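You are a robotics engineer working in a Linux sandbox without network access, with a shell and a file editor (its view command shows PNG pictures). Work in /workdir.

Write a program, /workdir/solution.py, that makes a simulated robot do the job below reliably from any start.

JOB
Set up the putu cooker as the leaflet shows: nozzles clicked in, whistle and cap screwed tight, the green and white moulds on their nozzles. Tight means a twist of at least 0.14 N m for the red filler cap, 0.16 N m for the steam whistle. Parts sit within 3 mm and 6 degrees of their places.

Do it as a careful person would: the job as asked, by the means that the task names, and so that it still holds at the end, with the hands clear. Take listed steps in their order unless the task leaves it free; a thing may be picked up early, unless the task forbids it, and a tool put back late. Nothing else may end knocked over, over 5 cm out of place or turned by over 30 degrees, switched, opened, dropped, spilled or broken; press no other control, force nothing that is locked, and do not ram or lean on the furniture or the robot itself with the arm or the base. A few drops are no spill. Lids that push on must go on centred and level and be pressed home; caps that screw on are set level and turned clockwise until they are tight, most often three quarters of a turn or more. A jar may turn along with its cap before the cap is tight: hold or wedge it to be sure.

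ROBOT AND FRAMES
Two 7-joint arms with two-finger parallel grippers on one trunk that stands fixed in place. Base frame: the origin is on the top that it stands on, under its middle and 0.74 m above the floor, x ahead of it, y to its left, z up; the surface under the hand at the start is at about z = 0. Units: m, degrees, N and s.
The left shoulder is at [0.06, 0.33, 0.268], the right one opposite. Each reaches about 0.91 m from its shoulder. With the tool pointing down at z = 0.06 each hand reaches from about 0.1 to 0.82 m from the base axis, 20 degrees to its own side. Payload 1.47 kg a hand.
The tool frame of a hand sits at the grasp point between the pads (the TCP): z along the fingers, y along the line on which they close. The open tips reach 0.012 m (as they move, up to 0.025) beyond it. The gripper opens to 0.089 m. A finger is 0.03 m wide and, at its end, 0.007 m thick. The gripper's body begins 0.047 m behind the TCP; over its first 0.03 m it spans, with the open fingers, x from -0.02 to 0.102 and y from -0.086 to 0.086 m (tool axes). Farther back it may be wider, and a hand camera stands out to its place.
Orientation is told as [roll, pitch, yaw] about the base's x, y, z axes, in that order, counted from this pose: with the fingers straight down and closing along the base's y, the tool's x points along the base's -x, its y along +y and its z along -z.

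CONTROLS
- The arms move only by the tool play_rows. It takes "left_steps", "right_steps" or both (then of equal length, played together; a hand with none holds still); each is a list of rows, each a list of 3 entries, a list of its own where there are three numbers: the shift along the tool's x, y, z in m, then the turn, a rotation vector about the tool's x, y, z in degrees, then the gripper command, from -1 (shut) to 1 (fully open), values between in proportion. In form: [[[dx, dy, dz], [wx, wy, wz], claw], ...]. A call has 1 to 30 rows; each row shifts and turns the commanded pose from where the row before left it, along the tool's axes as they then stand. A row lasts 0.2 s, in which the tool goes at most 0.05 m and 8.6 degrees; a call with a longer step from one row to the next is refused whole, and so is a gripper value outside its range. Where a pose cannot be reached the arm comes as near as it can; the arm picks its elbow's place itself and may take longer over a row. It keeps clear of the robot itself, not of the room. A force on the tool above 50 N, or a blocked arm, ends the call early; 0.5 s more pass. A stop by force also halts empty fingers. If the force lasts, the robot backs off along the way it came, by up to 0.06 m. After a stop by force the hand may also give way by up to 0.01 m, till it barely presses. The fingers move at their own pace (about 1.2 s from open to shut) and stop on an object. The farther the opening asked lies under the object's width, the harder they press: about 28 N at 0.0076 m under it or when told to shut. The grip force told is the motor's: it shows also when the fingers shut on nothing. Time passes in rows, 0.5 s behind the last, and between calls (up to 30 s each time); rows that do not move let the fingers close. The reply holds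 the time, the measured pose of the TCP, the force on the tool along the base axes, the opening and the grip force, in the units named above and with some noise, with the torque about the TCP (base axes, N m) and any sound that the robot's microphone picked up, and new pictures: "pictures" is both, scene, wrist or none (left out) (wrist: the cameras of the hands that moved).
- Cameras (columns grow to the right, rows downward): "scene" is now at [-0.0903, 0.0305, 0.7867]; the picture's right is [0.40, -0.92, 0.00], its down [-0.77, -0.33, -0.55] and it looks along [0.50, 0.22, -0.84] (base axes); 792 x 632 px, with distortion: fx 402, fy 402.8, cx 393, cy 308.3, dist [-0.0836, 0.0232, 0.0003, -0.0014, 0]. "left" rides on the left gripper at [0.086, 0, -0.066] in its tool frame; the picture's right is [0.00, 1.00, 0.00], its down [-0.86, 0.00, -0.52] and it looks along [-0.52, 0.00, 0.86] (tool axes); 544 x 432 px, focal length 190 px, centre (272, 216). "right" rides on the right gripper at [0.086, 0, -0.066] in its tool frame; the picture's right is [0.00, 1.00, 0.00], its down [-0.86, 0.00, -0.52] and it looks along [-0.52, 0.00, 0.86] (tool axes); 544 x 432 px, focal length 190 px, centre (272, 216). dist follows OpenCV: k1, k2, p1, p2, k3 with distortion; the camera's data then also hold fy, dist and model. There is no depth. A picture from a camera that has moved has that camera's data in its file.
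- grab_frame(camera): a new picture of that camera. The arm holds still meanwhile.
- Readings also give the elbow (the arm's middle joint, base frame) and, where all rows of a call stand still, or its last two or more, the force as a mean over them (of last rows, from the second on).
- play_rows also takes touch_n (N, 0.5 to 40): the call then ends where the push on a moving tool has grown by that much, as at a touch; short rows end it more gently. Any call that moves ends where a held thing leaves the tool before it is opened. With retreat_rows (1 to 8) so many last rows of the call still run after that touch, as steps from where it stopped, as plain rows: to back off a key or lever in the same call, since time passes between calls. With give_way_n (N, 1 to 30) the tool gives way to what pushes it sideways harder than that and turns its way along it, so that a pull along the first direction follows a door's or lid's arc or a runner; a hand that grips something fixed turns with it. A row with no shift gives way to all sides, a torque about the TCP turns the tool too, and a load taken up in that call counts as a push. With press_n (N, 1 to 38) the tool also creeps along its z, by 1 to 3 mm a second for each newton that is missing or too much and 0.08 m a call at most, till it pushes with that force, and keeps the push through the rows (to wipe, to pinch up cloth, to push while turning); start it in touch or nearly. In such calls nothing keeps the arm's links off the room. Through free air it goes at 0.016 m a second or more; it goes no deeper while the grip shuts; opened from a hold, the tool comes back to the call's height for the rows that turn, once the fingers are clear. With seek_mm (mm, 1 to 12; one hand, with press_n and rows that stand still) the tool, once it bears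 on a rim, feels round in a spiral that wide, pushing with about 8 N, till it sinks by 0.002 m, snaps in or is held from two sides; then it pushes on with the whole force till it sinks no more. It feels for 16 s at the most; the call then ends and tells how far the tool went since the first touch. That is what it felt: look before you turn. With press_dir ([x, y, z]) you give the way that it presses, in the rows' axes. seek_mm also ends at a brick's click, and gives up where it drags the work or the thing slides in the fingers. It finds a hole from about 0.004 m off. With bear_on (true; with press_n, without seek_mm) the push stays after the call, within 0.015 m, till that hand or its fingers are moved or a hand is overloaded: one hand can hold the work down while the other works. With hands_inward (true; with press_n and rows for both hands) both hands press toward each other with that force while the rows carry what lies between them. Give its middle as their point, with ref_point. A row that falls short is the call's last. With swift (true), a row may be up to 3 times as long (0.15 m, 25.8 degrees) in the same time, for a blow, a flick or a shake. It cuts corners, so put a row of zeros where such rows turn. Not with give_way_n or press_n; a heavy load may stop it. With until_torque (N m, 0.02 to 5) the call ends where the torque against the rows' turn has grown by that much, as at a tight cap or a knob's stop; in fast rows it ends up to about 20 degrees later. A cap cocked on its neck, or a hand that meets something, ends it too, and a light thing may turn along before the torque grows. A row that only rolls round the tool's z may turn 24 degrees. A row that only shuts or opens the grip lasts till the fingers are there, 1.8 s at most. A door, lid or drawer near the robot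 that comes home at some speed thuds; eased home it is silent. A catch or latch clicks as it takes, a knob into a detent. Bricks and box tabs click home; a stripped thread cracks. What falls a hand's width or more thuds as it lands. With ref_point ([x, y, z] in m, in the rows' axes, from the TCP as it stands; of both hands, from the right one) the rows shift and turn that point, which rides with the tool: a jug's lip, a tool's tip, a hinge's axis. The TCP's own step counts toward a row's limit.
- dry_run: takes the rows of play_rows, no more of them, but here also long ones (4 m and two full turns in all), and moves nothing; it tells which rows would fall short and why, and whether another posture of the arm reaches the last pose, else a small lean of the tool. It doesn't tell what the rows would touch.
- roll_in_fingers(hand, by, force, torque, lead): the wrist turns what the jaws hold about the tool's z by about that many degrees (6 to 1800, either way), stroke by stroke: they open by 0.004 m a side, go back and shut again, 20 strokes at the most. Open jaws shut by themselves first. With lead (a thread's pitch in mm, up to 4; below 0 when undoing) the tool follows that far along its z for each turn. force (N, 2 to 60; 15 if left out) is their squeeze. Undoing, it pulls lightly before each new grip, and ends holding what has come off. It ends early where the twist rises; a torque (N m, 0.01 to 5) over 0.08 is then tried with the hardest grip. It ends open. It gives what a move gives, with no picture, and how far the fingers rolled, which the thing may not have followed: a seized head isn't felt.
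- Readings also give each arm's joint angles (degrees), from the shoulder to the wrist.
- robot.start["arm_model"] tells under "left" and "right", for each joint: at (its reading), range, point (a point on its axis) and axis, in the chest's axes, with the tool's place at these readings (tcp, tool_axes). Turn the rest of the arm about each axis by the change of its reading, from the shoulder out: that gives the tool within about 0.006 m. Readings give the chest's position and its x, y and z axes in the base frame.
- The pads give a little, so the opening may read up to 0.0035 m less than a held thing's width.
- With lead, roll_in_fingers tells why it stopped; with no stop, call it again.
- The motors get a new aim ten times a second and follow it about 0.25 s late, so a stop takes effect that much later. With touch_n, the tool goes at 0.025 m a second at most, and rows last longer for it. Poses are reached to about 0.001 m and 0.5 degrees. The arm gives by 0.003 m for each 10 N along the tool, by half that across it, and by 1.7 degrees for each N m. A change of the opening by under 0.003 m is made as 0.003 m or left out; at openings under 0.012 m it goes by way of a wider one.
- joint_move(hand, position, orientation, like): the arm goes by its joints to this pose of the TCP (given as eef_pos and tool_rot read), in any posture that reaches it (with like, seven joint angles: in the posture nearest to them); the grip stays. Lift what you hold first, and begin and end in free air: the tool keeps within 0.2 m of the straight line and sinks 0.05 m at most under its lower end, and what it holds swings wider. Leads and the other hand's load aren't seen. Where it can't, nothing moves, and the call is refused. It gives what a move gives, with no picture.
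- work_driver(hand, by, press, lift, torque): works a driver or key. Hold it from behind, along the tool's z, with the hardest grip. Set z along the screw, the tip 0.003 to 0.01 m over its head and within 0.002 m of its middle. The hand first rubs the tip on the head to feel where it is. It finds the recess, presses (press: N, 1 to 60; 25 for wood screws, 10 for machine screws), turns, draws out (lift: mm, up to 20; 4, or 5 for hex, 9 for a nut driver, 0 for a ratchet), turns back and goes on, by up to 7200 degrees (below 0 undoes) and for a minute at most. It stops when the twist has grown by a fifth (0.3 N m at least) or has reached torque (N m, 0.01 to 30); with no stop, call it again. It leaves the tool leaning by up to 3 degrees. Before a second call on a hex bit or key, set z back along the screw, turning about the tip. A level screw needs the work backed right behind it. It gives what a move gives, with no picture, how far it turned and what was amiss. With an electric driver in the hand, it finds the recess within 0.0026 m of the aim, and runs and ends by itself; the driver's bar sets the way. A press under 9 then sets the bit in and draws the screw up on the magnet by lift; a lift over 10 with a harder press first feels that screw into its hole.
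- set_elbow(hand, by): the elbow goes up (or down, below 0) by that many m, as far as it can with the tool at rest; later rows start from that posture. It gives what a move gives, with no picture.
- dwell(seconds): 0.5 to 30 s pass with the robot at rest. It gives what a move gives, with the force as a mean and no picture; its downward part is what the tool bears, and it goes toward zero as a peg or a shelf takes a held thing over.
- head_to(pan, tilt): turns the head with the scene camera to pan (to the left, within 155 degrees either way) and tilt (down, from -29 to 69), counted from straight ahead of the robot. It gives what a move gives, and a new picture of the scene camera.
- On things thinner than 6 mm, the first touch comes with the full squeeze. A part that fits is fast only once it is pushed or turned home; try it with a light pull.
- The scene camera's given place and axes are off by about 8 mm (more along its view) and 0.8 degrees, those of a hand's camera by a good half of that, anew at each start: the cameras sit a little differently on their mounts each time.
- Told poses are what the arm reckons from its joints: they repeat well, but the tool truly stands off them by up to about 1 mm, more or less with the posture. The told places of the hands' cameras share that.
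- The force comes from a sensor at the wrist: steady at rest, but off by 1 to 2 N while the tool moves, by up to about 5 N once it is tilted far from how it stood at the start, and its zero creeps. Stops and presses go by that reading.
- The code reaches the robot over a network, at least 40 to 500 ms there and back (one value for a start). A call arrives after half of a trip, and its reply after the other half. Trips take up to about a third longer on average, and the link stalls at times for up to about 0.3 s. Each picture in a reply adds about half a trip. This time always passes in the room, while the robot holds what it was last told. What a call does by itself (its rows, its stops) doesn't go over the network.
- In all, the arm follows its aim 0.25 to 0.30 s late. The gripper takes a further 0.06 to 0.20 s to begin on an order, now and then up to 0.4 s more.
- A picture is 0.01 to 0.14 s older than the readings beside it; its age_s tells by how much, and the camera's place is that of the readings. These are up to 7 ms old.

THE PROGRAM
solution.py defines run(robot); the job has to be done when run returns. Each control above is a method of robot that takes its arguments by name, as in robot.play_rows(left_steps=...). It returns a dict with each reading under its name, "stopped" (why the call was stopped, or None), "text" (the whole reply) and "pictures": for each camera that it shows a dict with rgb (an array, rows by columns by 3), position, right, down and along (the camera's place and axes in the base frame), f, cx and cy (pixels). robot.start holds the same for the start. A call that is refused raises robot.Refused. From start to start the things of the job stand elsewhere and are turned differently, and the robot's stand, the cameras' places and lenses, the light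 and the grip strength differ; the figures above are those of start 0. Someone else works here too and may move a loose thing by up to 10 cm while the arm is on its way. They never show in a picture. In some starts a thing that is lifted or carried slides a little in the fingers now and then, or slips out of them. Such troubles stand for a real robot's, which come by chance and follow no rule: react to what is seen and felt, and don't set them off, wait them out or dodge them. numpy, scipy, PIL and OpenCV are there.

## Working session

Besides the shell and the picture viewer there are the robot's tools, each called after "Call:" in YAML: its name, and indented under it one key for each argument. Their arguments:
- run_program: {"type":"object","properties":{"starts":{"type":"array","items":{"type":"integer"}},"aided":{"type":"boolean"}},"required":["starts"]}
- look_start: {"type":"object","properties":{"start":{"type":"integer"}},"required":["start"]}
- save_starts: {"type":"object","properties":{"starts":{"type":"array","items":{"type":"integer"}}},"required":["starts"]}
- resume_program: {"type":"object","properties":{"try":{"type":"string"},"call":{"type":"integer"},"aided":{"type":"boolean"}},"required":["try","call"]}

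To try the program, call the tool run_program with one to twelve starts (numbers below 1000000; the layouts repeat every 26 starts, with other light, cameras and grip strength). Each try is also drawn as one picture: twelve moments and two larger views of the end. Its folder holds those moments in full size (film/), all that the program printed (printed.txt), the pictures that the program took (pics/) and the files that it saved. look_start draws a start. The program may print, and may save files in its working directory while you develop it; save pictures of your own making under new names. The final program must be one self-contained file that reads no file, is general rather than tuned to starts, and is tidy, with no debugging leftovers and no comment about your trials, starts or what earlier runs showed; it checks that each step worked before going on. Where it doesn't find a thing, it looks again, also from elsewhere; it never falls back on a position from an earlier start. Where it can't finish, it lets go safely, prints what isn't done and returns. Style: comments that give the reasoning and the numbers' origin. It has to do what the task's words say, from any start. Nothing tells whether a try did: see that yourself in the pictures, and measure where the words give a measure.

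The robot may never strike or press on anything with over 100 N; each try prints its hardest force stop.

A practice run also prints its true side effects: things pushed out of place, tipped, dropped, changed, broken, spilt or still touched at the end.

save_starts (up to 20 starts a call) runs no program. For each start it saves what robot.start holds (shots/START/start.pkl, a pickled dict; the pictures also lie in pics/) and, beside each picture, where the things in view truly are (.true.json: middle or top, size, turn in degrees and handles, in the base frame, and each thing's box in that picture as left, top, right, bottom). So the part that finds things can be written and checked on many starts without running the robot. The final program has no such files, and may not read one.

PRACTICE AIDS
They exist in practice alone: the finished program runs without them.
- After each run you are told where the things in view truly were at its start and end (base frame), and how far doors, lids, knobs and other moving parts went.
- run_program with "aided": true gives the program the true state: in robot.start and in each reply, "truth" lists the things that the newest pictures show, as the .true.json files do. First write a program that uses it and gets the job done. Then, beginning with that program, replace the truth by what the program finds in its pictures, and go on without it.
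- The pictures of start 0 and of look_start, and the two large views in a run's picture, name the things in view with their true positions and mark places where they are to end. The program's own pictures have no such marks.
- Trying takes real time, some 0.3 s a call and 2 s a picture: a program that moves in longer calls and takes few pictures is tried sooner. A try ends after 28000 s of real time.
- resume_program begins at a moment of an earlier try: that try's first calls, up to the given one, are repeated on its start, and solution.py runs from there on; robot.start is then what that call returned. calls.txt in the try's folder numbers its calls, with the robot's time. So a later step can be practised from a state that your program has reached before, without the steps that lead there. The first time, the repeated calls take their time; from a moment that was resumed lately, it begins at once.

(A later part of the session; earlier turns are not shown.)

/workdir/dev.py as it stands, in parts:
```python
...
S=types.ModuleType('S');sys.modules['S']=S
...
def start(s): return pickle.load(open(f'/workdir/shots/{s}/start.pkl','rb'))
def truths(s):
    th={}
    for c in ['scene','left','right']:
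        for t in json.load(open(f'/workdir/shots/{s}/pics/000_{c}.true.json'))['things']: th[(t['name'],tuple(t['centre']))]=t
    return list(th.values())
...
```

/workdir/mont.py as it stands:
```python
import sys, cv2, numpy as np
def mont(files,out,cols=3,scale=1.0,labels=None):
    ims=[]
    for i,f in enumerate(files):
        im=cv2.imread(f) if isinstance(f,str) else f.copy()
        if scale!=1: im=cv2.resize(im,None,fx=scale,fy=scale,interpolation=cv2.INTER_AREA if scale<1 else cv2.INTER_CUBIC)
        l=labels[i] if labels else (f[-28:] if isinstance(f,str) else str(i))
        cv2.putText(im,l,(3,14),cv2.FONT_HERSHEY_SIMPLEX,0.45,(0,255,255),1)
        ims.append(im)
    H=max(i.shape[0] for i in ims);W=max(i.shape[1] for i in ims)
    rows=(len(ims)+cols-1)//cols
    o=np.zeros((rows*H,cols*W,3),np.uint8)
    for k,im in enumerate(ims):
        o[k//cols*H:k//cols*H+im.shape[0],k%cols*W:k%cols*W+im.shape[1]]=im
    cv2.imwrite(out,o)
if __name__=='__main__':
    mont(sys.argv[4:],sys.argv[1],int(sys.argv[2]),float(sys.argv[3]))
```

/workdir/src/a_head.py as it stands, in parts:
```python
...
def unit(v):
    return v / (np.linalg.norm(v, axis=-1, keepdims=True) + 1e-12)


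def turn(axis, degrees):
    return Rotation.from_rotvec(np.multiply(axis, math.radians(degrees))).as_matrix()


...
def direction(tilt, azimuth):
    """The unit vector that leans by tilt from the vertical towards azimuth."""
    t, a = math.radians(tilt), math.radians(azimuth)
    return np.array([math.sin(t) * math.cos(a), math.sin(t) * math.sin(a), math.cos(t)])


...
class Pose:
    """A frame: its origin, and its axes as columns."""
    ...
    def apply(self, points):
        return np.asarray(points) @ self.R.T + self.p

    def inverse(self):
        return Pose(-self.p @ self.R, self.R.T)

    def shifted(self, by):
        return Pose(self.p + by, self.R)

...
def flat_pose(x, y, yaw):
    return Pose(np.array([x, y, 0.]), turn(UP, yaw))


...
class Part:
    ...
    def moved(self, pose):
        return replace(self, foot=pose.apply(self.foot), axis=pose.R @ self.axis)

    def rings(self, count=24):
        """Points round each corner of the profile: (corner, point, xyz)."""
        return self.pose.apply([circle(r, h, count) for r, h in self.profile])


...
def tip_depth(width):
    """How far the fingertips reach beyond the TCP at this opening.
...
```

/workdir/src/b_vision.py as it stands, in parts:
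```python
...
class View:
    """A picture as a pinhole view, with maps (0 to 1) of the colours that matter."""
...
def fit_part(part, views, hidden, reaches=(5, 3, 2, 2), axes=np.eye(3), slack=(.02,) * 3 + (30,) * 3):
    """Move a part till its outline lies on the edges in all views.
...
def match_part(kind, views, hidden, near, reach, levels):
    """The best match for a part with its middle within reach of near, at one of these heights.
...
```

View /workdir/v/a.png

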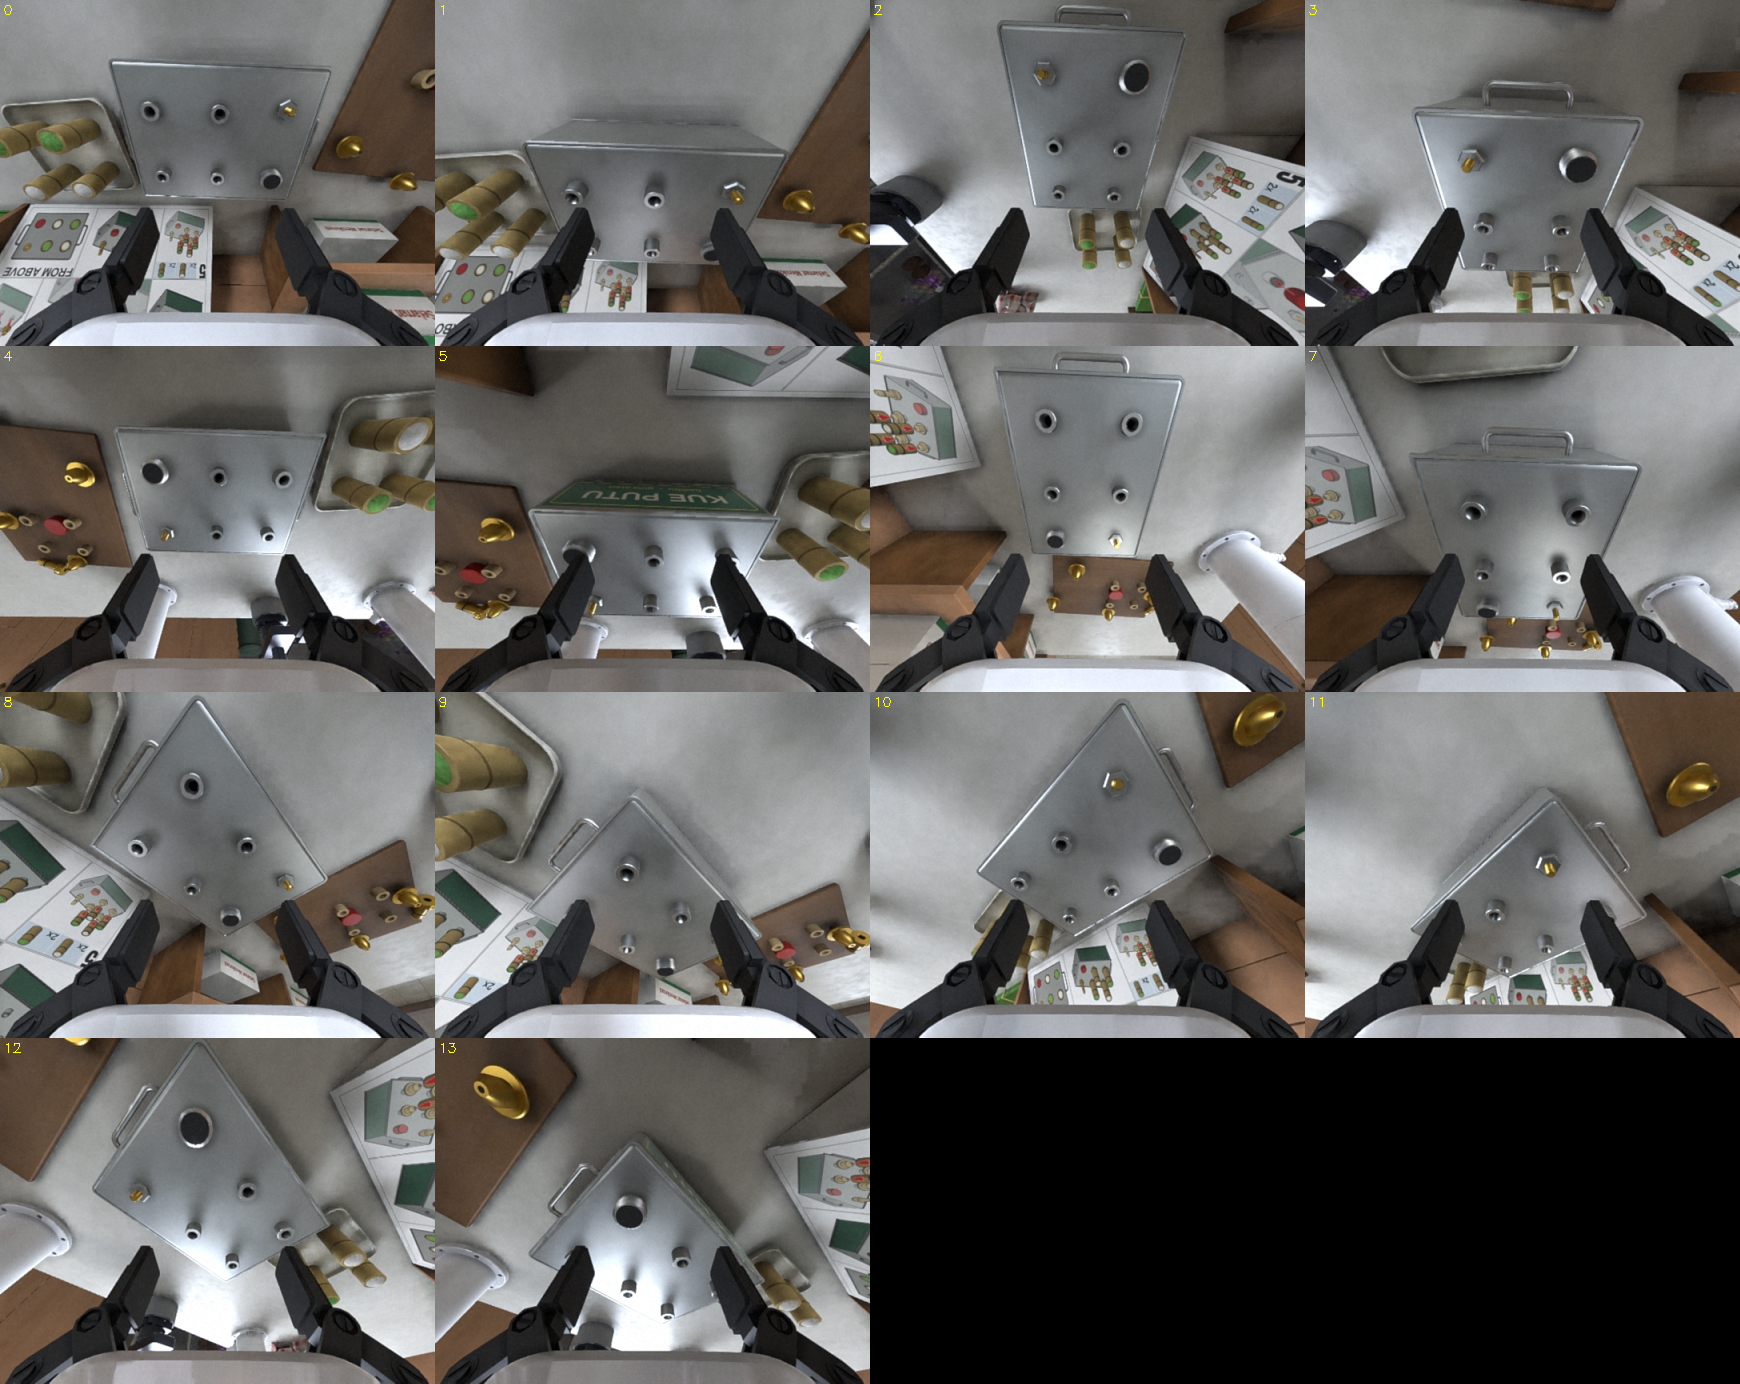

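```bash
cd /workdir && python3 -c "
from dev import *
d=start(0)
for h in ('left','right'):
    m=d['arm_model'][h]
    print(h,{k:np.round(np.array(v),4).tolist() for k,v in m.items()})
print([k for k in d.keys()])
for s in range(16):
    T=truths(s);d=start(s)
    names={}
    for t in T: names.setdefault(t['name'],[]).append(t)
    b=names['putu boiler'][0];bo=names.get('nozzle board',[None])[0];tr=names.get('mould tray',[None])[0]
    f=lambda t:(t['centre'][:2],t['yaw']) if t else None
    print(s,'B',f(b),'board',f(bo),'tray',f(tr),'|',[(n[:10],v[0]['centre'],v[0]['yaw']) for n,v in names.items() if not any(k in n for k in('boiler','board','tray','mould','steam','cap'))][:2],d['head pan, tilt'])
"; cat runs/006_start0/printed.txt | cut -c1-330 | head -60
```

```text
  truth cap [([0.368, 0.47, 0.019], -89.0, 0, [0.01, 0.027])]
  truth cap [([0.384, 0.472, 0.019], -89.0, 0, [0.01, 0.027])]
down 10.3 [0.383  0.4721 0.0368] [-0.2, -0.4, -89.8] F [-0.1  0.  -0.1] T [-0.01, -0.01, 0.0] w 0.0601 0.0 | None ["left joints allow a turn about the tool's z of: [240.0, -110.0]"]
shut 12.3 [0.3831 0.4722 0.0372] [-0.2, -0.4, -89.8] F [ 0.2 -0.1  0.3] T [0.02, 0.03, 0.0] w 0.0368 27.4 | None ["left joints allow a turn about the tool's z of: [240.0, -110.0]"]
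  truth cap [([0.383, 0.472, 0.019], -89.0, 0, [0.01, 0.027])]
up 14.3 [0.3835 0.4713 0.2008] [0.2, -0.1, -89.8] F [ 0.1 -0.3  0. ] T [0.05, 0.01, 0.0] w 0.0368 27.6 | None ["left joints allow a turn about the tool's z of: [290.0, -160.0]"]
  truth cap [([0.384, 0.471, 0.182], -89.0, 0, [0.173, 0.191])]
above 19.2 [0.4251 0.2191 0.1405] [-0.2, 0.2, -90.2] F [ 0.1 -0.1  0.1] T [0.01, 0.0, 0.0] w 0.0368 26.8 | None ["left joints allow a turn about the tool's z of: [280.0, -110.0]"]
  truth cap [([0.425, 0.219, 0.122], -89.0, 1, [0.113, 0.13])]
stopped stopped in row 7 (left hand): the force on the tool changed by as much as was asked; the commanded pose now lies on the row's line, as far along as the tool got
touch 21.5 [0.4257 0.2194 0.1201] [-0.2, 0.1, -90.1] F [0.2 0.2 0.8] T [-0.05, 0.02, 0.01] w 0.0368 27.0 | stopped in row 7 (left hand): the force on the tool changed by as much as was asked; the commanded pose now lies on the row's line, as far along as the tool got ["left joints allow a turn about the tool's z of: [280.0, -70.
  truth cap [([0.426, 0.22, 0.101], -90.0, 0, [0.093, 0.11])]
seek 38.9 [0.422  0.2195 0.1183] [0.4, 0.3, -93.5] F [ 4.  -0.8 10.6] T [-0.04, 0.04, 0.03] w 0.0368 26.9 | None ["left joints allow a turn about the tool's z of: [280.0, -110.0]", 'the left tool went since the first touch: [-0.0039, 0.0, -0.0017]']
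  truth cap [([0.422, 0.22, 0.101], -95.0, 0, [0.093, 0.11])]
turn 42.2 [0.4219 0.2195 0.1175] [-0.1, 0.6, 147.6] F [ 6.5 -1.6  5.5] T [-0.08, 0.02, 0.02] w 0.0368 26.8 | None ["left joints allow a turn about the tool's z of: [160.0, -230.0]"]
  truth cap [([0.422, 0.22, 0.1], 146.0, 0, [0.092, 0.109])]
  truth cap [([0.422, 0.22, 0.1], 146.0, 0, [0.092, 0.109])]
regrip 47.6 [0.4198 0.2203 0.1135] [0.3, 0.2, -92.3] F [ 6.4  0.6 -0.1] T [0.09, -0.06, 0.0] w 0.0368 27.9 | None ["left joints allow a turn about the tool's z of: [280.0, -110.0]"]
turn 50.6 [0.4199 0.22   0.1125] [0.0, 0.2, 147.8] F [3.8 0.1 5.1] T [-0.12, -0.06, 0.02] w 0.0368 27.8 | None ["left joints allow a turn about the tool's z of: [160.0, -190.0]"]
  truth cap [([0.42, 0.22, 0.099], 25.0, 0, [0.091, 0.108])]
  truth cap [([0.42, 0.22, 0.099], 25.0, 0, [0.091, 0.108])]
regrip 55.9 [0.4192 0.2203 0.1104] [0.1, 0.3, -92.4] F [3.  0.  2.3] T [-0.03, -0.07, -0.01] w 0.0368 27.9 | None ["left joints allow a turn about the tool's z of: [280.0, -70.0]"]
turn 58.3 [0.419  0.2202 0.1103] [0.0, 0.1, -143.7] F [0.6 0.  0.8] T [0.02, 0.03, -0.02] w 0.0368 28.1 | stopped in row 6 (left hand): the torque grew by the amount asked; the commanded pose is now the measured one ["left joints allow a turn about the tool's z of: [230.0, -130.0]", 'stopped in row 6 (left hand): the torque grew
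  truth cap [([0.419, 0.22, 0.099], -27.0, 0, [0.09, 0.107])]
roll 87.8 [0.4188 0.2214 0.1103] [-0.1, 0.0, 119.9] F [0.1 0.  0.3] T [-0.01, 0.01, 0.0] w 0.0547 0.0 | the twist at the wrist rose to the torque asked for ['fingers rolled: 199.0', 'strokes: 4', 'stopped: the twist at the wrist rose to the torque asked for']
  truth cap [([0.418, 0.222, 0.097], 117.0, 0, [0.089, 0.106])]
  truth cap [([0.418, 0.222, 0.097], 117.0, 0, [0.089, 0.106])]
  truth steam nozzle [([0.405, 0.365, 0.029], 83.0, 0, [0.01, 0.047])]
  truth steam nozzle [([0.405, 0.365, 0.029], 83.0, 0, [0.01, 0.047])]
down 97.1 [0.405  0.3652 0.0515] [-0.1, -0.3, -90.1] F [ 0.2 -0.2  0.4] T [0.03, 0.02, 0.0] w 0.0448 0.0 | None ["left joints allow a turn about the tool's z of: [260.0, -90.0]"]
  truth steam nozzle [([0.405, 0.365, 0.029], 83.0, 0, [0.01, 0.047])]
shut 99.0 [0.4052 0.365  0.0517] [-0.2, 0.1, -90.2] F [-0.2 -0.1  1.3] T [0.03, 0.01, -0.01] w 0.0228 27.7 | None ["left joints allow a turn about the tool's z of: [260.0, -90.0]"]
  truth steam nozzle [([0.405, 0.365, 0.028], 83.0, 0, [0.01, 0.047])]
up 100.8 [0.4045 0.3654 0.2001] [-0.1, -0.1, -90.1] F [ 0.7 -0.2 -0.4] T [0.01, 0.1, -0.01] w 0.0228 28.0 | None ["left joints allow a turn about the tool's z of: [310.0, -100.0]"]
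  truth steam nozzle [([0.405, 0.365, 0.177], 83.0, 0, [0.158, 0.195])]
above 104.0 [0.4218 0.1477 0.1496] [0.3, -0.1, -90.0] F [ 0.1  0.  -0.2] T [0.01, 0.02, -0.01] w 0.0228 28.1 | None ["left joints allow a turn about the tool's z of: [290.0, -60.0]"]
  truth steam nozzle [([0.421, 0.148, 0.126], 83.0, 0, [0.108, 0.145])]
stopped stopped in row 4 (left hand): the force on the tool changed by as much as was asked; the commanded pose now lies on the row's line, as far along as the tool got
touch 105.6 [0.4216 0.1478 0.141 ] [0.2, -0.1, -90.0] F [-0.3 -0.2  0.9] T [0.02, 0.04, 0.0] w 0.0228 28.1 | stopped in row 4 (left hand): the force on the tool changed by as much as was asked; the commanded pose now lies on the row's line, as far along as the tool got ["left joints allow a turn about the tool's z of: [290.0, -6
  truth steam nozzle [([0.422, 0.148, 0.118], 83.0, 0, [0.099, 0.136])]
press 107.5 [0.422  0.1476 0.141 ] [0.4, -0.1, -90.0] F [-2.   0.8  9.6] T [0.08, 0.13, 0.01] w 0.0228 27.9 | None ["left joints allow a turn about the tool's z of: [290.0, -60.0]"]
  truth steam nozzle [([0.422, 0.148, 0.118], 83.0, 0, [0.099, 0.136])]
press 109.3 [0.4222 0.1477 0.1409] [0.3, -0.1, -90.0] F [-6.2  2.6 18.7] T [0.17, 0.3, 0.0] w 0.0228 28.1 | None ["left joints allow a turn about the tool's z of: [290.0, -60.0]"]
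  truth steam nozzle [([0.422, 0.148, 0.118], 83.0, 0, [0.099, 0.136])]
press 111.2 [0.4234 0.1468 0.1408] [0.2, 0.0, -90.0] F [-9.8  4.2 29.2] T [0.23, 0.49, 0.01] w 0.0228 27.9 | None ["left joints allow a turn about the tool's z of: [290.0, -60.0]"]
  truth steam nozzle [([0.423, 0.147, 0.118], 83.0, 0, [0.099, 0.136])]
press 113.0 [0.4234 0.1468 0.1407] [0.3, 0.0, -90.0] F [-12.2   5.7  37. ] T [0.25, 0.57, 0.02] w 0.0228 28.3 | None ["left joints allow a turn about the tool's z of: [290.0, -60.0]"]
  truth steam nozzle [([0.423, 0.147, 0.118], 83.0, 0, [0.099, 0.136])]
stopped stopped in row 2 (left hand): the force on the tool changed by as much as was asked; the commanded pose now lies on the row's line, as far along as the tool got
pull 114.3 [0.4226 0.1474 0.1409] [0.0, -0.1, -90.0] F [ 0.2 -0.2  0.4] T [0.04, 0.06, 0.0] w 0.0228 27.8 | stopped in row 2 (left hand): the force on the tool changed by as much as was asked; the commanded pose now lies on the row's line, as far along as the tool got ["left joints allow a turn about the tool's z of: [290.0, -60
  truth steam nozzle [([0.423, 0.147, 0.118], 83.0, 0, [0.099, 0.136])]
  truth steam nozzle [([0.509, 0.11, 0.017], 132.0, 35, [-0.01, 0.044])]
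  truth green [([0.38, -0.069, 0.042], -86.0, 0, [0.005, 0.079])]
  truth green [([0.38, -0.069, 0.042], -86.0, 0, [0.005, 0.079])]
shut 133.8 [ 0.3802 -0.0693  0.0722] [0.2, 0.1, 90.1] F [-0.2  0.3  0.1] T [-0.02, -0.01, -0.01] w 0.036 27.8 | None ["right joints allow a turn about the tool's z of: [40.0, -300.0]"]
  truth green [([0.38, -0.069, 0.042], -86.0, 0, [0.005, 0.079])]
above 138.6 [0.4221 0.1466 0.2048] [-0.1, -0.1, 90.0] F [-0.1  0.1 -0.4] T [-0.01, -0.03, 0.01] w 0.036 28.0 | None ["right joints allow a turn about the tool's z of: [30.0, -340.0]"]
  truth green [([0.422, 0.147, 0.175], -86.0, 0, [0.137, 0.212])]
stopped stopped in row 12 (right hand): the force on the tool changed by as much as was asked; the commanded pose now lies on the row's line, as far along as the tool got
touch 142.0 [0.4207 0.1486 0.1659] [0.0, -0.1, 90.1] F [-0.1  0.   0.4] T [0.0, 0.01, -0.01] w 0.036 27.8 | stopped in row 12 (right hand): the force on the tool changed by as much as was asked; the commanded pose now lies on the row's line, as far along as the tool got ["right joints allow a turn about the tool's z of: [30.0, -Traceback (most recent call last):
    return bound(*args, **kwds)
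numpy._core._exceptions._UFuncOutputCastingError: Cannot cast ufunc 'multiply' output from dtype('float64') to dtype('bool') with casting rule 'same_kind'

During handling of the above exception, another exception occurred:

Traceback (most recent call last):
  File "<string>", line 6, in <module>
    print(h,{k:np.round(np.array(v),4).tolist() for k,v in m.items()})
               ~~~~~~~~^^^^^^^^^^^^^^^
numpy._core._exceptions._UFuncOutputCastingError: Cannot cast ufunc 'multiply' output from dtype('float64') to dtype('bool') with casting rule 'same_kind'
```

```bash
cd /workdir && python3 -c "
from dev import *
d=start(0)
for h in ('left',):
    m=d['arm_model'][h]
    print(h,{k:(np.round(np.array(v,float),4).tolist()) for k,v in m.items()})
print(d['arm_model']['right']['point'][0],d['arm_model']['right']['axis'][0])
for s in range(16):
    T=truths(s);d=start(s)
    names={}
    for t in T: names.setdefault(t['name'],[]).append(t)
    b=names['putu boiler'][0];bo=names.get('nozzle board',[None])[0];tr=names.get('mould tray',[None])[0]
    f=lambda t:(t['centre'][:2],t['yaw']) if t else None
    print(s,'B',f(b),'bd',f(bo),'tr',f(tr),'|',[(n[:10],v[0]['centre'][:2],v[0]['yaw']) for n,v in names.items() if not any(k in n for k in('boiler','board','tray','mould','steam','cap'))][:2],d['head pan, tilt'])
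"
```

```text
left {'at': [-34.39, -20.98, 4.03, 126.42, 1.38, 74.5, 148.94], 'range': [[-175.0, 175.0], [-116.0, 118.0], [-175.0, 175.0], [-3.0, 181.0], [-175.0, 175.0], [-95.0, 178.0], [-175.0, 175.0]], 'point': [[0.06, 0.33, 0.0], [0.06, 0.33, 0.0], [-0.0266, 0.2707, 0.2736], [0.0158, 0.2953, 0.2924], [0.3175, 0.4744, 0.2756], [0.3175, 0.4744, 0.2756], [0.3826, 0.5137, 0.1787]], 'axis': [[0.0, 0.0, -1.0], [-0.5648, 0.8252, 0.0], [0.2955, 0.2022, -0.9337], [-0.5093, 0.8602, 0.0251], [-0.8259, -0.4967, 0.2669], [-0.515, 0.8572, 0.0019], [0.0006, -0.0019, 1.0]], 'slides': [0.0, 0.0, 0.0, 0.0, 0.0, 0.0, 0.0], 'tcp': [0.3825, 0.514, 0.0289], 'tool_axes': [[-1.0, 0.0012, 0.0006], [0.0012, 1.0, 0.0019], [-0.0006, 0.0019, -1.0]]}
[0.06, -0.33, 0.0] [0.0, 0.0, 1.0]
0 B ([0.381, 0.149], 88.0) bd ([0.329, 0.47], -95.0) tr ([0.423, -0.106], -86.0) | [('packed sna', [0.651, 0.4], -90.0)] [23.6, 56.7]
1 B ([0.349, 0.036], -91.0) bd ([0.348, 0.326], -95.0) tr None | [('packed sna', [0.651, 0.3], -90.0)] [10.2, 58.3]
2 B ([0.344, 0.082], -93.0) bd ([0.335, 0.375], -90.0) tr None | [('packed sna', [0.651, 0.35], -90.0), ('leaflet', [0.642, -0.075], -94.0)] [14.9, 58.1]
3 B ([0.377, 0.14], -93.0) bd None tr ([0.424, -0.138], -81.0) | [('leaflet', [0.648, 0.014], -91.0), ('packed sna', [0.651, 0.4], -90.0)] [21.8, 56.6]
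4 B ([0.377, 0.131], -93.0) bd ([0.335, 0.425], -90.0) tr None | [('leaflet', [0.648, 0.023], -90.0), ('packed sna', [0.651, 0.4], -90.0)] [21.8, 56.7]
5 B ([0.341, 0.04], -22.0) bd ([0.324, 0.321], -93.0) tr None | [('packed sna', [0.651, 0.3], -90.0)] [10.6, 60.5]
6 B ([0.345, 0.131], -88.0) bd ([0.335, 0.425], -90.0) tr ([0.427, -0.125], -80.0) | [('leaflet', [0.65, -0.02], -91.0), ('packed sna', [0.651, 0.4], -90.0)] [16.0, 57.3]
7 B ([0.368, 0.095], -85.0) bd ([0.335, 0.375], -90.0) tr ([0.427, -0.168], -83.0) | [('leaflet', [0.642, 0.0], -89.0), ('packed sna', [0.651, 0.35], -90.0)] [18.4, 58.9]
8 B ([0.239, 0.479], -88.0) bd ([0.185, 0.775], -90.0) tr ([0.259, 0.22], -88.0) | [('banana lea', [0.505, -0.11], -91.0), ('leaflet', [0.483, 0.315], -95.0)] [60.4, 58.0]
9 B ([0.361, 0.138], -90.0) bd ([0.314, 0.45], -90.0) tr ([0.44, -0.121], -93.0) | [('packed sna', [0.651, 0.4], -90.0)] [19.6, 56.1]
10 B ([0.331, 0.001], 177.0) bd ([0.345, 0.276], -88.0) tr ([0.399, -0.286], -103.0) | [('packed sna', [0.651, 0.25], -90.0), ('leaflet', [0.641, -0.133], -93.0)] [0.9, 60.7]
11 B ([0.355, 0.138], -93.0) bd None tr ([0.423, -0.132], -75.0) | [('leaflet', [0.655, -0.03], -90.0)] [21.0, 57.7]
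12 B ([0.39, 0.049], -90.0) bd ([0.342, 0.335], -85.0) tr None | [('packed sna', [0.651, 0.3], -90.0), ('leaflet', [0.655, -0.105], -90.0)] [10.2, 59.2]
13 B ([0.383, 0.048], -89.0) bd ([0.335, 0.325], -90.0) tr ([0.438, -0.223], -94.0) | [('packed sna', [0.651, 0.3], -90.0), ('leaflet', [0.651, -0.12], -90.0)] [7.0, 60.4]
14 B ([0.375, 0.105], -169.0) bd None tr ([0.423, -0.117], -89.0) | [('leaflet', [0.655, 0.024], -90.0), ('packed sna', [0.651, 0.4], -90.0)] [18.5, 58.0]
15 B ([0.363, 0.132], -160.0) bd ([0.341, 0.423], -92.0) tr ([0.433, -0.129], -92.0) | [('packed sna', [0.651, 0.4], -90.0), ('leaflet', [0.646, -0.028], -92.0)] [17.9, 58.3]
```

```bash
cd /workdir && cat > src/e_arm.py <<'EOF'


# ---------------------------------------------------------------- the arms

class Chain:
    """An arm's kinematics from robot.start["arm_model"], for many postures at once."""

    def __init__(self, start, hand):
        model = start["arm_model"][hand]
        chest = Pose(np.array(start["chest position"]), np.array(start["chest axes"]).T)
        self.rest = np.array(model["at"])
        self.low, self.high = np.array(model["range"]).T
        self.points = chest.apply(model["point"])
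        self.axes = unit(np.array(model["axis"]) @ chest.R.T)
        self.tool = chest @ Pose(np.array(model["tcp"]), Rotation.from_matrix(np.transpose(model["tool_axes"])).as_matrix())
        self.shoulder = self.points[0]

    def forward(self, joints):
        """For rows of joint angles: the TCP, the tool's axes, and each joint's point and axis."""
        R, shift = np.tile(np.eye(3), (len(joints), 1, 1)), np.zeros((len(joints), 3))
        points, axes = [], []
        for point, axis, angle in zip(self.points, self.axes, np.radians(joints - self.rest).T):
            points.append(R @ point + shift)
            axes.append(R @ axis)
            R = R @ Rotation.from_rotvec(np.outer(angle, axis)).as_matrix()
            shift = points[-1] - R @ point
        return R @ self.tool.p + shift, R @ self.tool.R, np.stack(points, 1), np.stack(axes, 1)

    def pose(self, joints):
        p, R = self.forward(joints[None])[:2]
        return Pose(p[0], R[0])

    def posture(self, azimuth, roll=0.):
        """The tool down, 0.33 out from the shoulder and 0.3 high: above everything on the top."""
        return np.array([azimuth * self.axes[0, 2], -26, 0, 132, 0, 74, roll])

    def solve(self, p, R):
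        """Joint angles for rows of tool poses, with the elbow straight up; NaN where there are none.

        Damped Newton steps; a turn of 1 rad counts as 0.25 m. The angles keep 4 degrees from
        their stops, so that the arm can still make small corrections.
        """
        wrist = p - .25 * R[:, :, 2] - self.shoulder
        joints = np.array([self.posture(a) for a in np.degrees(np.arctan2(wrist[:, 1], wrist[:, 0]))])
        now = self.forward(joints)[1]
        joints[:, 6] = -np.degrees(np.arctan2((R[:, :, 0] * now[:, :, 1]).sum(1), (R[:, :, 0] * now[:, :, 0]).sum(1)))
        joints[:, 6] *= -np.sign(self.axes[6] @ self.tool.R[:, 2])
        free, left = [0, 1, 3, 4, 5, 6], np.arange(len(p))
        for _ in range(40):
            tcp, now, points, axes = self.forward(joints[left])
            twist = Rotation.from_matrix(R[left] @ now.transpose(0, 2, 1)).as_rotvec()
            error = np.hstack([p[left] - tcp, .25 * twist])
            rates = np.concatenate([np.cross(axes, tcp[:, None] - points), .25 * axes], 2)[:, free]
            step = np.degrees(np.linalg.solve(rates @ rates.transpose(0, 2, 1) + 1e-4 * np.eye(6),
                                              rates @ error[..., None])[..., 0])
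            joints[np.ix_(left, free)] += step * np.minimum(1, 20 / (np.abs(step).max(1, keepdims=True) + 1e-9))
            left = left[np.linalg.norm(error, axis=1) > 2e-4]
            if not len(left):
                break
        joints[left] = np.nan
        joints[:, [0, 6]] = (joints[:, [0, 6]] + 180) % 360 - 180
        joints[~((joints > self.low + 4) & (joints < self.high - 4)).all(1)] = np.nan
        return joints


def grip_command(width):
    return float(np.clip(width / .0445 - 1, -1, 1))


class Arm:
    """One arm with its gripper and camera.

    Rows count from the commanded pose, which the readings don't give, so it is kept here as aim.
    """

    def __init__(self, robot, hand):
        self.robot, self.hand = robot, hand
        self.chain = Chain(robot.start, hand)
        self.mount, self.calibrated = np.zeros(6), False
        self.held = None        # the part between the fingers, in the tool frame
        self.note(robot.start)
        self.aim, self.opening = self.pose, self.width

    def note(self, reply):
        def reading(name):
            return np.array(reply[f"{self.hand}_{name}"], float)

        turned = Rotation.from_euler("xyz", reading("tool_rot"), degrees=True).as_matrix()
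        self.pose = Pose(reading("eef_pos"), turned @ TOOL_DOWN)
        self.joints, self.force = reading("joint angles"), reading("ft_force")
        self.width = float(reading("gripper_width"))
        self.reply, self.stopped = reply, reply.get("stopped")

    def rows(self, target, step, swing=8.):
        """Rows from the aim straight to target, each at most step long and swing degrees."""
        twist = Rotation.from_matrix(self.aim.R.T @ target.R).as_rotvec(degrees=True)
        way = target.p - self.aim.p
        count = max(1, math.ceil(np.linalg.norm(way) / step), math.ceil(np.linalg.norm(twist) / swing))
        axes = [self.aim.R @ Rotation.from_rotvec(twist * k / count, degrees=True).as_matrix() for k in range(count)]
        return [[(way @ R / count).tolist(), (twist / count).tolist(), grip_command(self.opening)] for R in axes]

    def line(self, target, step=.025, **options):
        """Go straight to target. False if the move was stopped on its way."""
        rows = self.rows(target, step)
        for first in range(0, len(rows), 30):
            self.note(self.robot.play_rows(**{f"{self.hand}_steps": rows[first:first + 30]}, **options))
            if self.stopped:
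                self.aim = self.pose
                return False
        self.aim = target
        return True

    def shift(self, by, step=.025, **options):
        return self.line(self.aim.shifted(by), step, **options)

    def grip(self, opening):
        """Open or shut the fingers; the row lasts till they are there."""
        self.opening = opening
        self.line(self.aim)

    def swing(self, joints):
        """Go by the joints to this posture. False if the move was stopped on its way."""
        target = self.chain.pose(joints)
        self.note(self.robot.joint_move(hand=self.hand, position=target.p.tolist(),
                                        orientation=target.rpy().tolist(), like=joints.tolist()))
        self.aim = self.pose if self.stopped else target
        return not self.stopped

    def view(self):
        picture = self.robot.grab_frame(camera=self.hand)["pictures"][self.hand]
        return View(picture, self.mount, self.pose, self.width)
EOF
cat > build.py <<'EOF'
import glob,sys
src=''.join(open(f).read() for f in sorted(glob.glob('/workdir/src/*.py')))
for extra in sys.argv[1:]: src+='\n\n'+open(extra).read()
compile(src,'solution','exec');open('/workdir/solution.py','w').write(src);print(len(src.splitlines()),'lines')
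EOF
cat > t2.py <<'EOF'
from dev import *
d=start(0)
for h in('left','right'):
    C=S.Chain(d,h);P=C.pose(C.posture(20));print(P.p-C.shoulder,P.p,P.rpy())
    rs=np.random.RandomState(0);n=500
    p=np.c_[rs.uniform(.15,.5,n),rs.uniform(-.2,.6,n),rs.uniform(.03,.2,n)]
    R=np.array([S.turn(S.direction(90,rs.uniform(0,360)),rs.uniform(0,60))@S.turn(S.UP,rs.uniform(0,360))@S.TOOL_DOWN for _ in range(n)])
    t=time.time();q=C.solve(p,R);print(time.time()-t,np.isfinite(q[:,0]).mean(),np.nanmin(q,0),np.nanmax(q,0))
C=S.Chain(d,'left');q=C.posture(0);t,R,pts,ax=C.forward(q[None]);print(pts[0],t)
for r in (.1,.12,.15,.18,.21,.24):
    print(r,[C.solve(np.array([[.06+r,.33,.04]]),(S.turn([0,1,0],l)@S.turn(S.UP,180)@S.TOOL_DOWN)[None])[0].round()[[1,3,5]] for l in (0,10,20,30)])
EOF
python3 t2.py
```

```text
[0.3246 0.118  0.0198] [0.3847 0.4479 0.2878] [   0.0012    0.0088 -160.0153]
0.03460240364074707 0.838 [-106.1816  -79.2072    0.       32.0385 -150.9655  -66.6543 -169.8583] [ 96.0052  76.4655   0.     176.8069 146.3711 122.6091 170.4583]
[0.3245 0.118  0.0197] [ 0.3845 -0.2121  0.2877] [  -0.0065   -0.0051 -160.0184]
0.06251096725463867 0.594 [   0.348   -51.2578    0.       30.3803 -139.1363  -80.6478 -170.3369] [ 95.853   76.066    0.     176.1981 134.2811 127.5406 166.6637]
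[[ 0.0601  0.3299  0.268 ]
 [ 0.0601  0.3299  0.268 ]
 [-0.0684  0.3299  0.5314]
 [-0.0213  0.3299  0.5544]
 [ 0.3294  0.3298  0.5345]
 [ 0.3294  0.3298  0.5345]
 [ 0.4054  0.3298  0.4376]] [[0.4055 0.3298 0.2878]]
0.1 [array([nan, nan, nan]), array([nan, nan, nan]), array([nan, nan, nan]), array([-24., 176.,  58.])]
0.12 [array([nan, nan, nan]), array([nan, nan, nan]), array([nan, nan, nan]), array([-19., 172.,  57.])]
0.15 [array([nan, nan, nan]), array([nan, nan, nan]), array([-25., 175.,  50.]), array([-13., 167.,  56.])]
0.18 [array([nan, nan, nan]), array([nan, nan, nan]), array([-17., 169.,  48.]), array([ -7., 161.,  56.])]
0.21 [array([nan, nan, nan]), array([-20., 172.,  38.]), array([-11., 163.,  48.]), array([ -2., 155.,  57.])]
0.24 [array([-21., 175.,  26.]), array([-14., 166.,  37.]), array([ -5., 158.,  48.]), array([  3., 149.,  58.])]
```

```bash
cd /workdir && cat > x1.py <<'EOF'
np.set_printoptions(precision=4,suppress=True,linewidth=170)
BO=flat_pose(.3815,.1491,88.12)
def down(yaw): return turn(UP,yaw)@TOOL_DOWN
def jm(A,P):
    q=A.chain.solve(P.p[None],P.R[None])[0]
    assert np.isfinite(q[0]),P
    A.swing(q)
def show(A,tag):
    d=A.reply
    extra=[l[:90] for l in d['text'].split('\n') if not l.startswith(('left','right','chest','head','time_s','stopped in'))]
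    print(tag,d['time_s'],A.pose.p,A.pose.rpy().round(1),'F',A.force,'T',d[A.hand+'_wrist_torque'],'w',A.width,'STOP' if A.stopped else '',extra,[k for k in d if 'sound' in k or 'hear' in k])
def truth(A,name,near=None,quiet=False):
    d=A.robot.grab_frame(camera=A.hand);T=[t for t in d['truth'] if name in t['name']]
    if near is not None: T.sort(key=lambda t:np.linalg.norm(np.array(t['centre'][:2])-near[:2]))
    if not quiet: print('  truth',name,[(t['centre'],t['yaw'],t['tilt'],t['foot_top_z']) for t in T[:1]])
    return np.array(T[0]['centre']) if T else None
def run(robot):
    L,Rr=Arm(robot,'left'),Arm(robot,'right');L.mount=np.array([0.0014,-0.0025,-0.001,-0.0017,-0.0039,-0.0051])
    Rr.swing(Rr.chain.posture(-60));show(Rr,'park')
    # nozzle
    c=np.array([.405,.365,.029])
    jm(L,Pose(c+[0,0,.15],down(-90)));L.grip(.045)
    for _ in range(3):
        L.line(Pose(np.r_[c[:2],.085],down(-90)));robot.dwell(seconds=2);c=truth(L,'nozzle',c)
    L.line(Pose(np.r_[c[:2],.085],down(-90)))
    L.line(Pose(np.r_[c[:2],.0515],down(-90)));L.grip(0);show(L,'shut');L.shift([0,0,.13])
    s=BO.apply([0,.04,0]);L.line(Pose(np.r_[s[:2],.18],down(-90)));L.line(Pose(np.r_[s[:2],.146],down(-90)));show(L,'above');truth(L,'nozzle',s)
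    L.shift([0,0,-.03],.004,touch_n=2);show(L,'touch');truth(L,'nozzle',s)
    for f in (8,15,22,30,37):
        L.shift([0,0,-.018],.001,touch_n=f);show(L,f'press{f}');truth(L,'nozzle',s)
        if 'click' in L.reply['text']: print(L.reply['text'][-400:],{k:v for k,v in L.reply.items() if not k.startswith(('left','right','text','truth','pict','chest'))})
    L.shift([0,0,.003],.0005,touch_n=3);show(L,'pull');truth(L,'nozzle',s);truth(L,'boiler')
    L.grip(.045);L.shift([0,0,.08]);truth(L,'nozzle',s)
    # whistle
    c=np.array([.19,.535,.02]);jm(L,Pose(c+[.06,0,.15],down(-90)));c=truth(L,'whistle')
    vs=[]
    for yaw in (-90,180,90):
        jm(L,Pose(np.r_[c[:2],.11]+.02*direction(90,yaw+180),down(yaw)));vs.append(L.view())
    c=truth(L,'whistle')
    W,sc=match_part('whistle',vs,[v.hidden for v in vs],c,.008,np.arange(.008,.03,.003));print(W,W.centre,W.tilt,sc)
    a=W.axis;e=unit(-UP+a*a[2]);th=math.radians(65)
    z=-a*math.cos(th)+e*math.sin(th);x=a*math.sin(th)+e*math.cos(th);R=np.column_stack([x,np.cross(z,x),z])
    corner=W.foot+a*.028;ground=min(W.rings()[...,2].ravel());print('ground',ground)
    corner[2]=max(ground,0)+.003
    G=Pose(corner-x*.015-z*tip_depth(.03),R);print(G.p,G.rpy())
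    jm(L,G.shifted([0,0,.08]));L.grip(.032);L.line(G,.01,touch_n=4);show(L,'down');L.grip(0);show(L,'shut')
    held=W.moved(L.pose.inverse());print(held);L.shift([0,0,.16]);truth(L,'whistle')
    v=L.view();h2=fit_part(held.moved(L.pose),[v],[v.hidden]).moved(L.pose.inverse());print(h2)
    s=BO.apply([*STUD,.108])
    Rz=Rotation.align_vectors([UP,[0,-1,0]],[held.axis,[0,0,1.]],weights=[1e6,1])[0].as_matrix()
    P=Pose(s-Rz@held.foot,Rz);print(P.p,P.rpy())
    jm(L,P.shifted([0,0,.07]));L.line(P);show(L,'above');truth(L,'whistle')
    L.shift([0,0,-.02],.004,touch_n=2);show(L,'touch');truth(L,'whistle');print(held.moved(L.pose).foot)
    L.shift([0,0,-.01],.001,touch_n=6);show(L,'touch');truth(L,'whistle')
    L.grip(.04);truth(L,'whistle');L.shift([0,0,.07]);robot.dwell(seconds=2);truth(L,'whistle')
    jm(L,Pose(np.r_[s[:2],.21],down(-90)));c=truth(L,'whistle');L.grip(.045)
    L.line(Pose(np.r_[s[:2],.127],down(-90)),.01,touch_n=4);show(L,'down')
    for by in (30,100,200,720):
        L.note(robot.roll_in_fingers(hand='left',by=by,force=30,torque=.25,lead=2));L.aim=L.pose;show(L,f'roll{by}');truth(L,'whistle');truth(L,'boiler')
        if L.stopped: break
    L.opening=L.width;L.shift([0,0,.1]);L.swing(L.chain.posture(60))
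    # mould
    c=np.array([.38,-.069,.072]);jm(Rr,Pose(c+[0,0,.12],down(90)));Rr.grip(.055);Rr.line(Pose(c,down(90)));Rr.grip(0);Rr.shift([0,0,.16])
    s=BO.apply([0,.04,0]);Rr.line(Pose(np.r_[s[:2],.23],down(90)));Rr.line(Pose(np.r_[s[:2],.198],down(90)));truth(Rr,'green',s)
    Rr.shift([0,0,-.04],.004,touch_n=2);show(Rr,'touch');truth(Rr,'green',s)
    for f in (6,12,20):
        Rr.shift([0,0,-.018],.001,touch_n=f);show(Rr,f'press{f}');truth(Rr,'green',s)
    Rr.shift([0,0,.003],.0005,touch_n=3);show(Rr,'pull');truth(Rr,'green',s)
    Rr.shift([0,0,-.01],.001,touch_n=3)
    Rr.grip(.055);Rr.shift([0,0,.08]);truth(Rr,'green',s)
EOF
python3 build.py x1.py
```

```text
733 lines
```

Call:
run_program:
  starts: [0]
  aided: true

```text
start 0: the program ran to its end; ended at 221 s after 105 calls; force stops 0; side effects: none; picture: runs/008_start0/film.png
truly, at the start (base frame, m): putu boiler middle [0.381, 0.149, 0.052], turned 88.0 degrees; bamboo mould of green dough middle [0.38, -0.069, 0.042], turned -86.0 degrees; bamboo mould of white dough middle [0.46, -0.064, 0.042], turned -86.0 degrees; bamboo mould of white dough middle [0.465, -0.143, 0.042], turned -86.0 degrees; bamboo mould of green dough middle [0.386, -0.149, 0.042], turned -86.0 degrees; steam nozzle middle [0.405, 0.365, 0.029], turned 83.0 degrees; steam nozzle middle [0.473, 0.493, 0.029], turned 93.0 degrees; steam nozzle middle [0.212, 0.463, 0.029], turned 90.0 degrees; steam nozzle middle [0.32, 0.544, 0.029], turned 48.0 degrees; red filler cap middle [0.305, 0.46, 0.019], turned -83.0 degrees; steam whistle middle [0.195, 0.531, 0.021], turned 69.0 degrees; packed snack box middle [0.651, 0.4, 0.229], turned -90.0 degrees; nozzle board middle [0.329, 0.47, 0.012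], turned -95.0 degrees; packed snack box middle [0.655, 0.596, 0.174], turned -87.0 degrees; packed snack box middle [0.661, 0.398, 0.174], turned -92.0 degrees; mould tray middle [0.423, -0.106, 0.007], turned -86.0 degrees
truly, at the end (base frame, m): putu boiler middle [0.382, 0.155, 0.052], turned 87.0 degrees; bamboo mould of green dough middle [0.341, 0.155, 0.14], turned -85.0 degrees; bamboo mould of white dough middle [0.46, -0.064, 0.042], turned -86.0 degrees; bamboo mould of white dough middle [0.465, -0.143, 0.042], turned -86.0 degrees; bamboo mould of green dough middle [0.386, -0.149, 0.042], turned -86.0 degrees; steam nozzle middle [0.342, 0.157, 0.106], turned 83.0 degrees; steam nozzle middle [0.473, 0.493, 0.029], turned 93.0 degrees; steam nozzle middle [0.212, 0.463, 0.029], turned 90.0 degrees; steam nozzle middle [0.32, 0.544, 0.029], turned 48.0 degrees; red filler cap middle [0.305, 0.46, 0.019], turned -83.0 degrees; steam whistle middle [0.341, 0.229, 0.121], turned -84.0 degrees; nozzle board middle [0.329, 0.47, 0.012], turned -95.0 degrees; mould tray middle [0.423, -0.106, 0.007], turned -86.0 degrees; packed snack box middle [0.651, 0.4, 0.229], turned -90.0 degrees; packed snack box middle [0.661, 0.398, 0.174], turned -92.0 degrees; leaflet middle [0.653, -0.074, 0.133], turned -90.0 degrees
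0.223, 0.132], -112.0, 1, [0.102, 0.162])]
  truth whistle [([0.338, 0.223, 0.125], -113.0, 0, [0.095, 0.155])]
  truth whistle [([0.338, 0.223, 0.125], -113.0, 0, [0.095, 0.155])]
  truth whistle [([0.346, 0.229, 0.125], -113.0, 0, [0.095, 0.155])]
down 97.8 [0.3387 0.2228 0.1265] [ -0.1   0.  -89.9] F [ 0.3 -0.2  0.3] T [0.02, 0.05, 0.0] w 0.0452  [] []
roll30 103.8 [0.3392 0.2231 0.1288] [   0.    0. -120.] F [0.2 0.  0.1] T [0.01, 0.03, 0.01] w 0.0384  ['fingers rolled: 30.0', 'strokes: 1'] []
  truth whistle [([0.341, 0.229, 0.125], -142.0, 0, [0.095, 0.155])]
  truth boiler [([0.382, 0.155, 0.052], 87.0, 0, [0.0, 0.103])]
roll100 112.1 [0.3363 0.2324 0.129 ] [ -0.1   0.1 140. ] F [-0.1 -0.2  0.2] T [0.02, -0.02, 0.0] w 0.0384  ['fingers rolled: 100.0', 'strokes: 2'] []
  truth whistle [([0.341, 0.229, 0.124], 118.0, 0, [0.094, 0.154])]
  truth boiler [([0.382, 0.155, 0.052], 87.0, 0, [0.0, 0.103])]
roll200 131.2 [0.3408 0.2288 0.1281] [ -0.3   0.3 119.8] F [0.  0.  0.4] T [0.0, 0.0, -0.01] w 0.0384  ['fingers rolled: 200.0', 'strokes: 3'] []
  truth whistle [([0.341, 0.229, 0.124], -82.0, 0, [0.094, 0.154])]
  truth boiler [([0.382, 0.155, 0.052], 87.0, 0, [0.0, 0.103])]
roll720 184.0 [0.3408 0.2291 0.1261] [ -0.8   0.4 118.9] F [-0.1  0.2  0.2] T [-0.03, -0.01, 0.0] w 0.0384  ['fingers rolled: 720.0', 'strokes: 6'] []
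  truth whistle [([0.341, 0.229, 0.121], -84.0, 0, [0.091, 0.151])]
  truth boiler [([0.382, 0.155, 0.052], 87.0, 0, [0.0, 0.103])]
  truth green [([0.341, 0.151, 0.168], -86.0, 1, [0.131, 0.206])]
touch 204.2 [0.341  0.1508 0.1879] [-0.1 -0.3 90.1] F [-0.1  0.4 -0.8] T [-0.05, -0.01, -0.02] w 0.036 STOP [] []
  truth green [([0.341, 0.151, 0.158], -86.0, 1, [0.12, 0.195])]
press6 208.7 [0.3416 0.1519 0.1715] [-0.1 -0.2 90.1] F [0.9 3.2 1.2] T [0.13, -0.08, -0.01] w 0.036  [] []
  truth green [([0.341, 0.153, 0.142], -86.0, 6, [0.103, 0.18])]
press12 211.6 [0.3414 0.1537 0.1703] [-0.1 -0.1 90.2] F [-0.5  1.   0.1] T [-0.03, -0.02, -0.01] w 0.036 STOP [] []
  truth green [([0.341, 0.154, 0.141], -86.0, 3, [0.103, 0.178])]
press20 215.5 [0.3412 0.1554 0.1696] [-0.2 -0.4 90.2] F [ 0.6  2.5 -0.6] T [0.04, -0.04, -0.01] w 0.036 STOP [] []
  truth green [([0.341, 0.156, 0.14], -85.0, 0, [0.103, 0.177])]
pull 216.7 [0.3413 0.155  0.1696] [-0.1 -0.5 90.2] F [ 0.1  3.5 -0.5] T [0.09, -0.07, -0.01] w 0.036 STOP [] []
  truth green [([0.341, 0.155, 0.14], -85.0, 0, [0.103, 0.177])]
  truth green [([0.341, 0.155, 0.14], -85.0, 0, [0.103, 0.177])]
```

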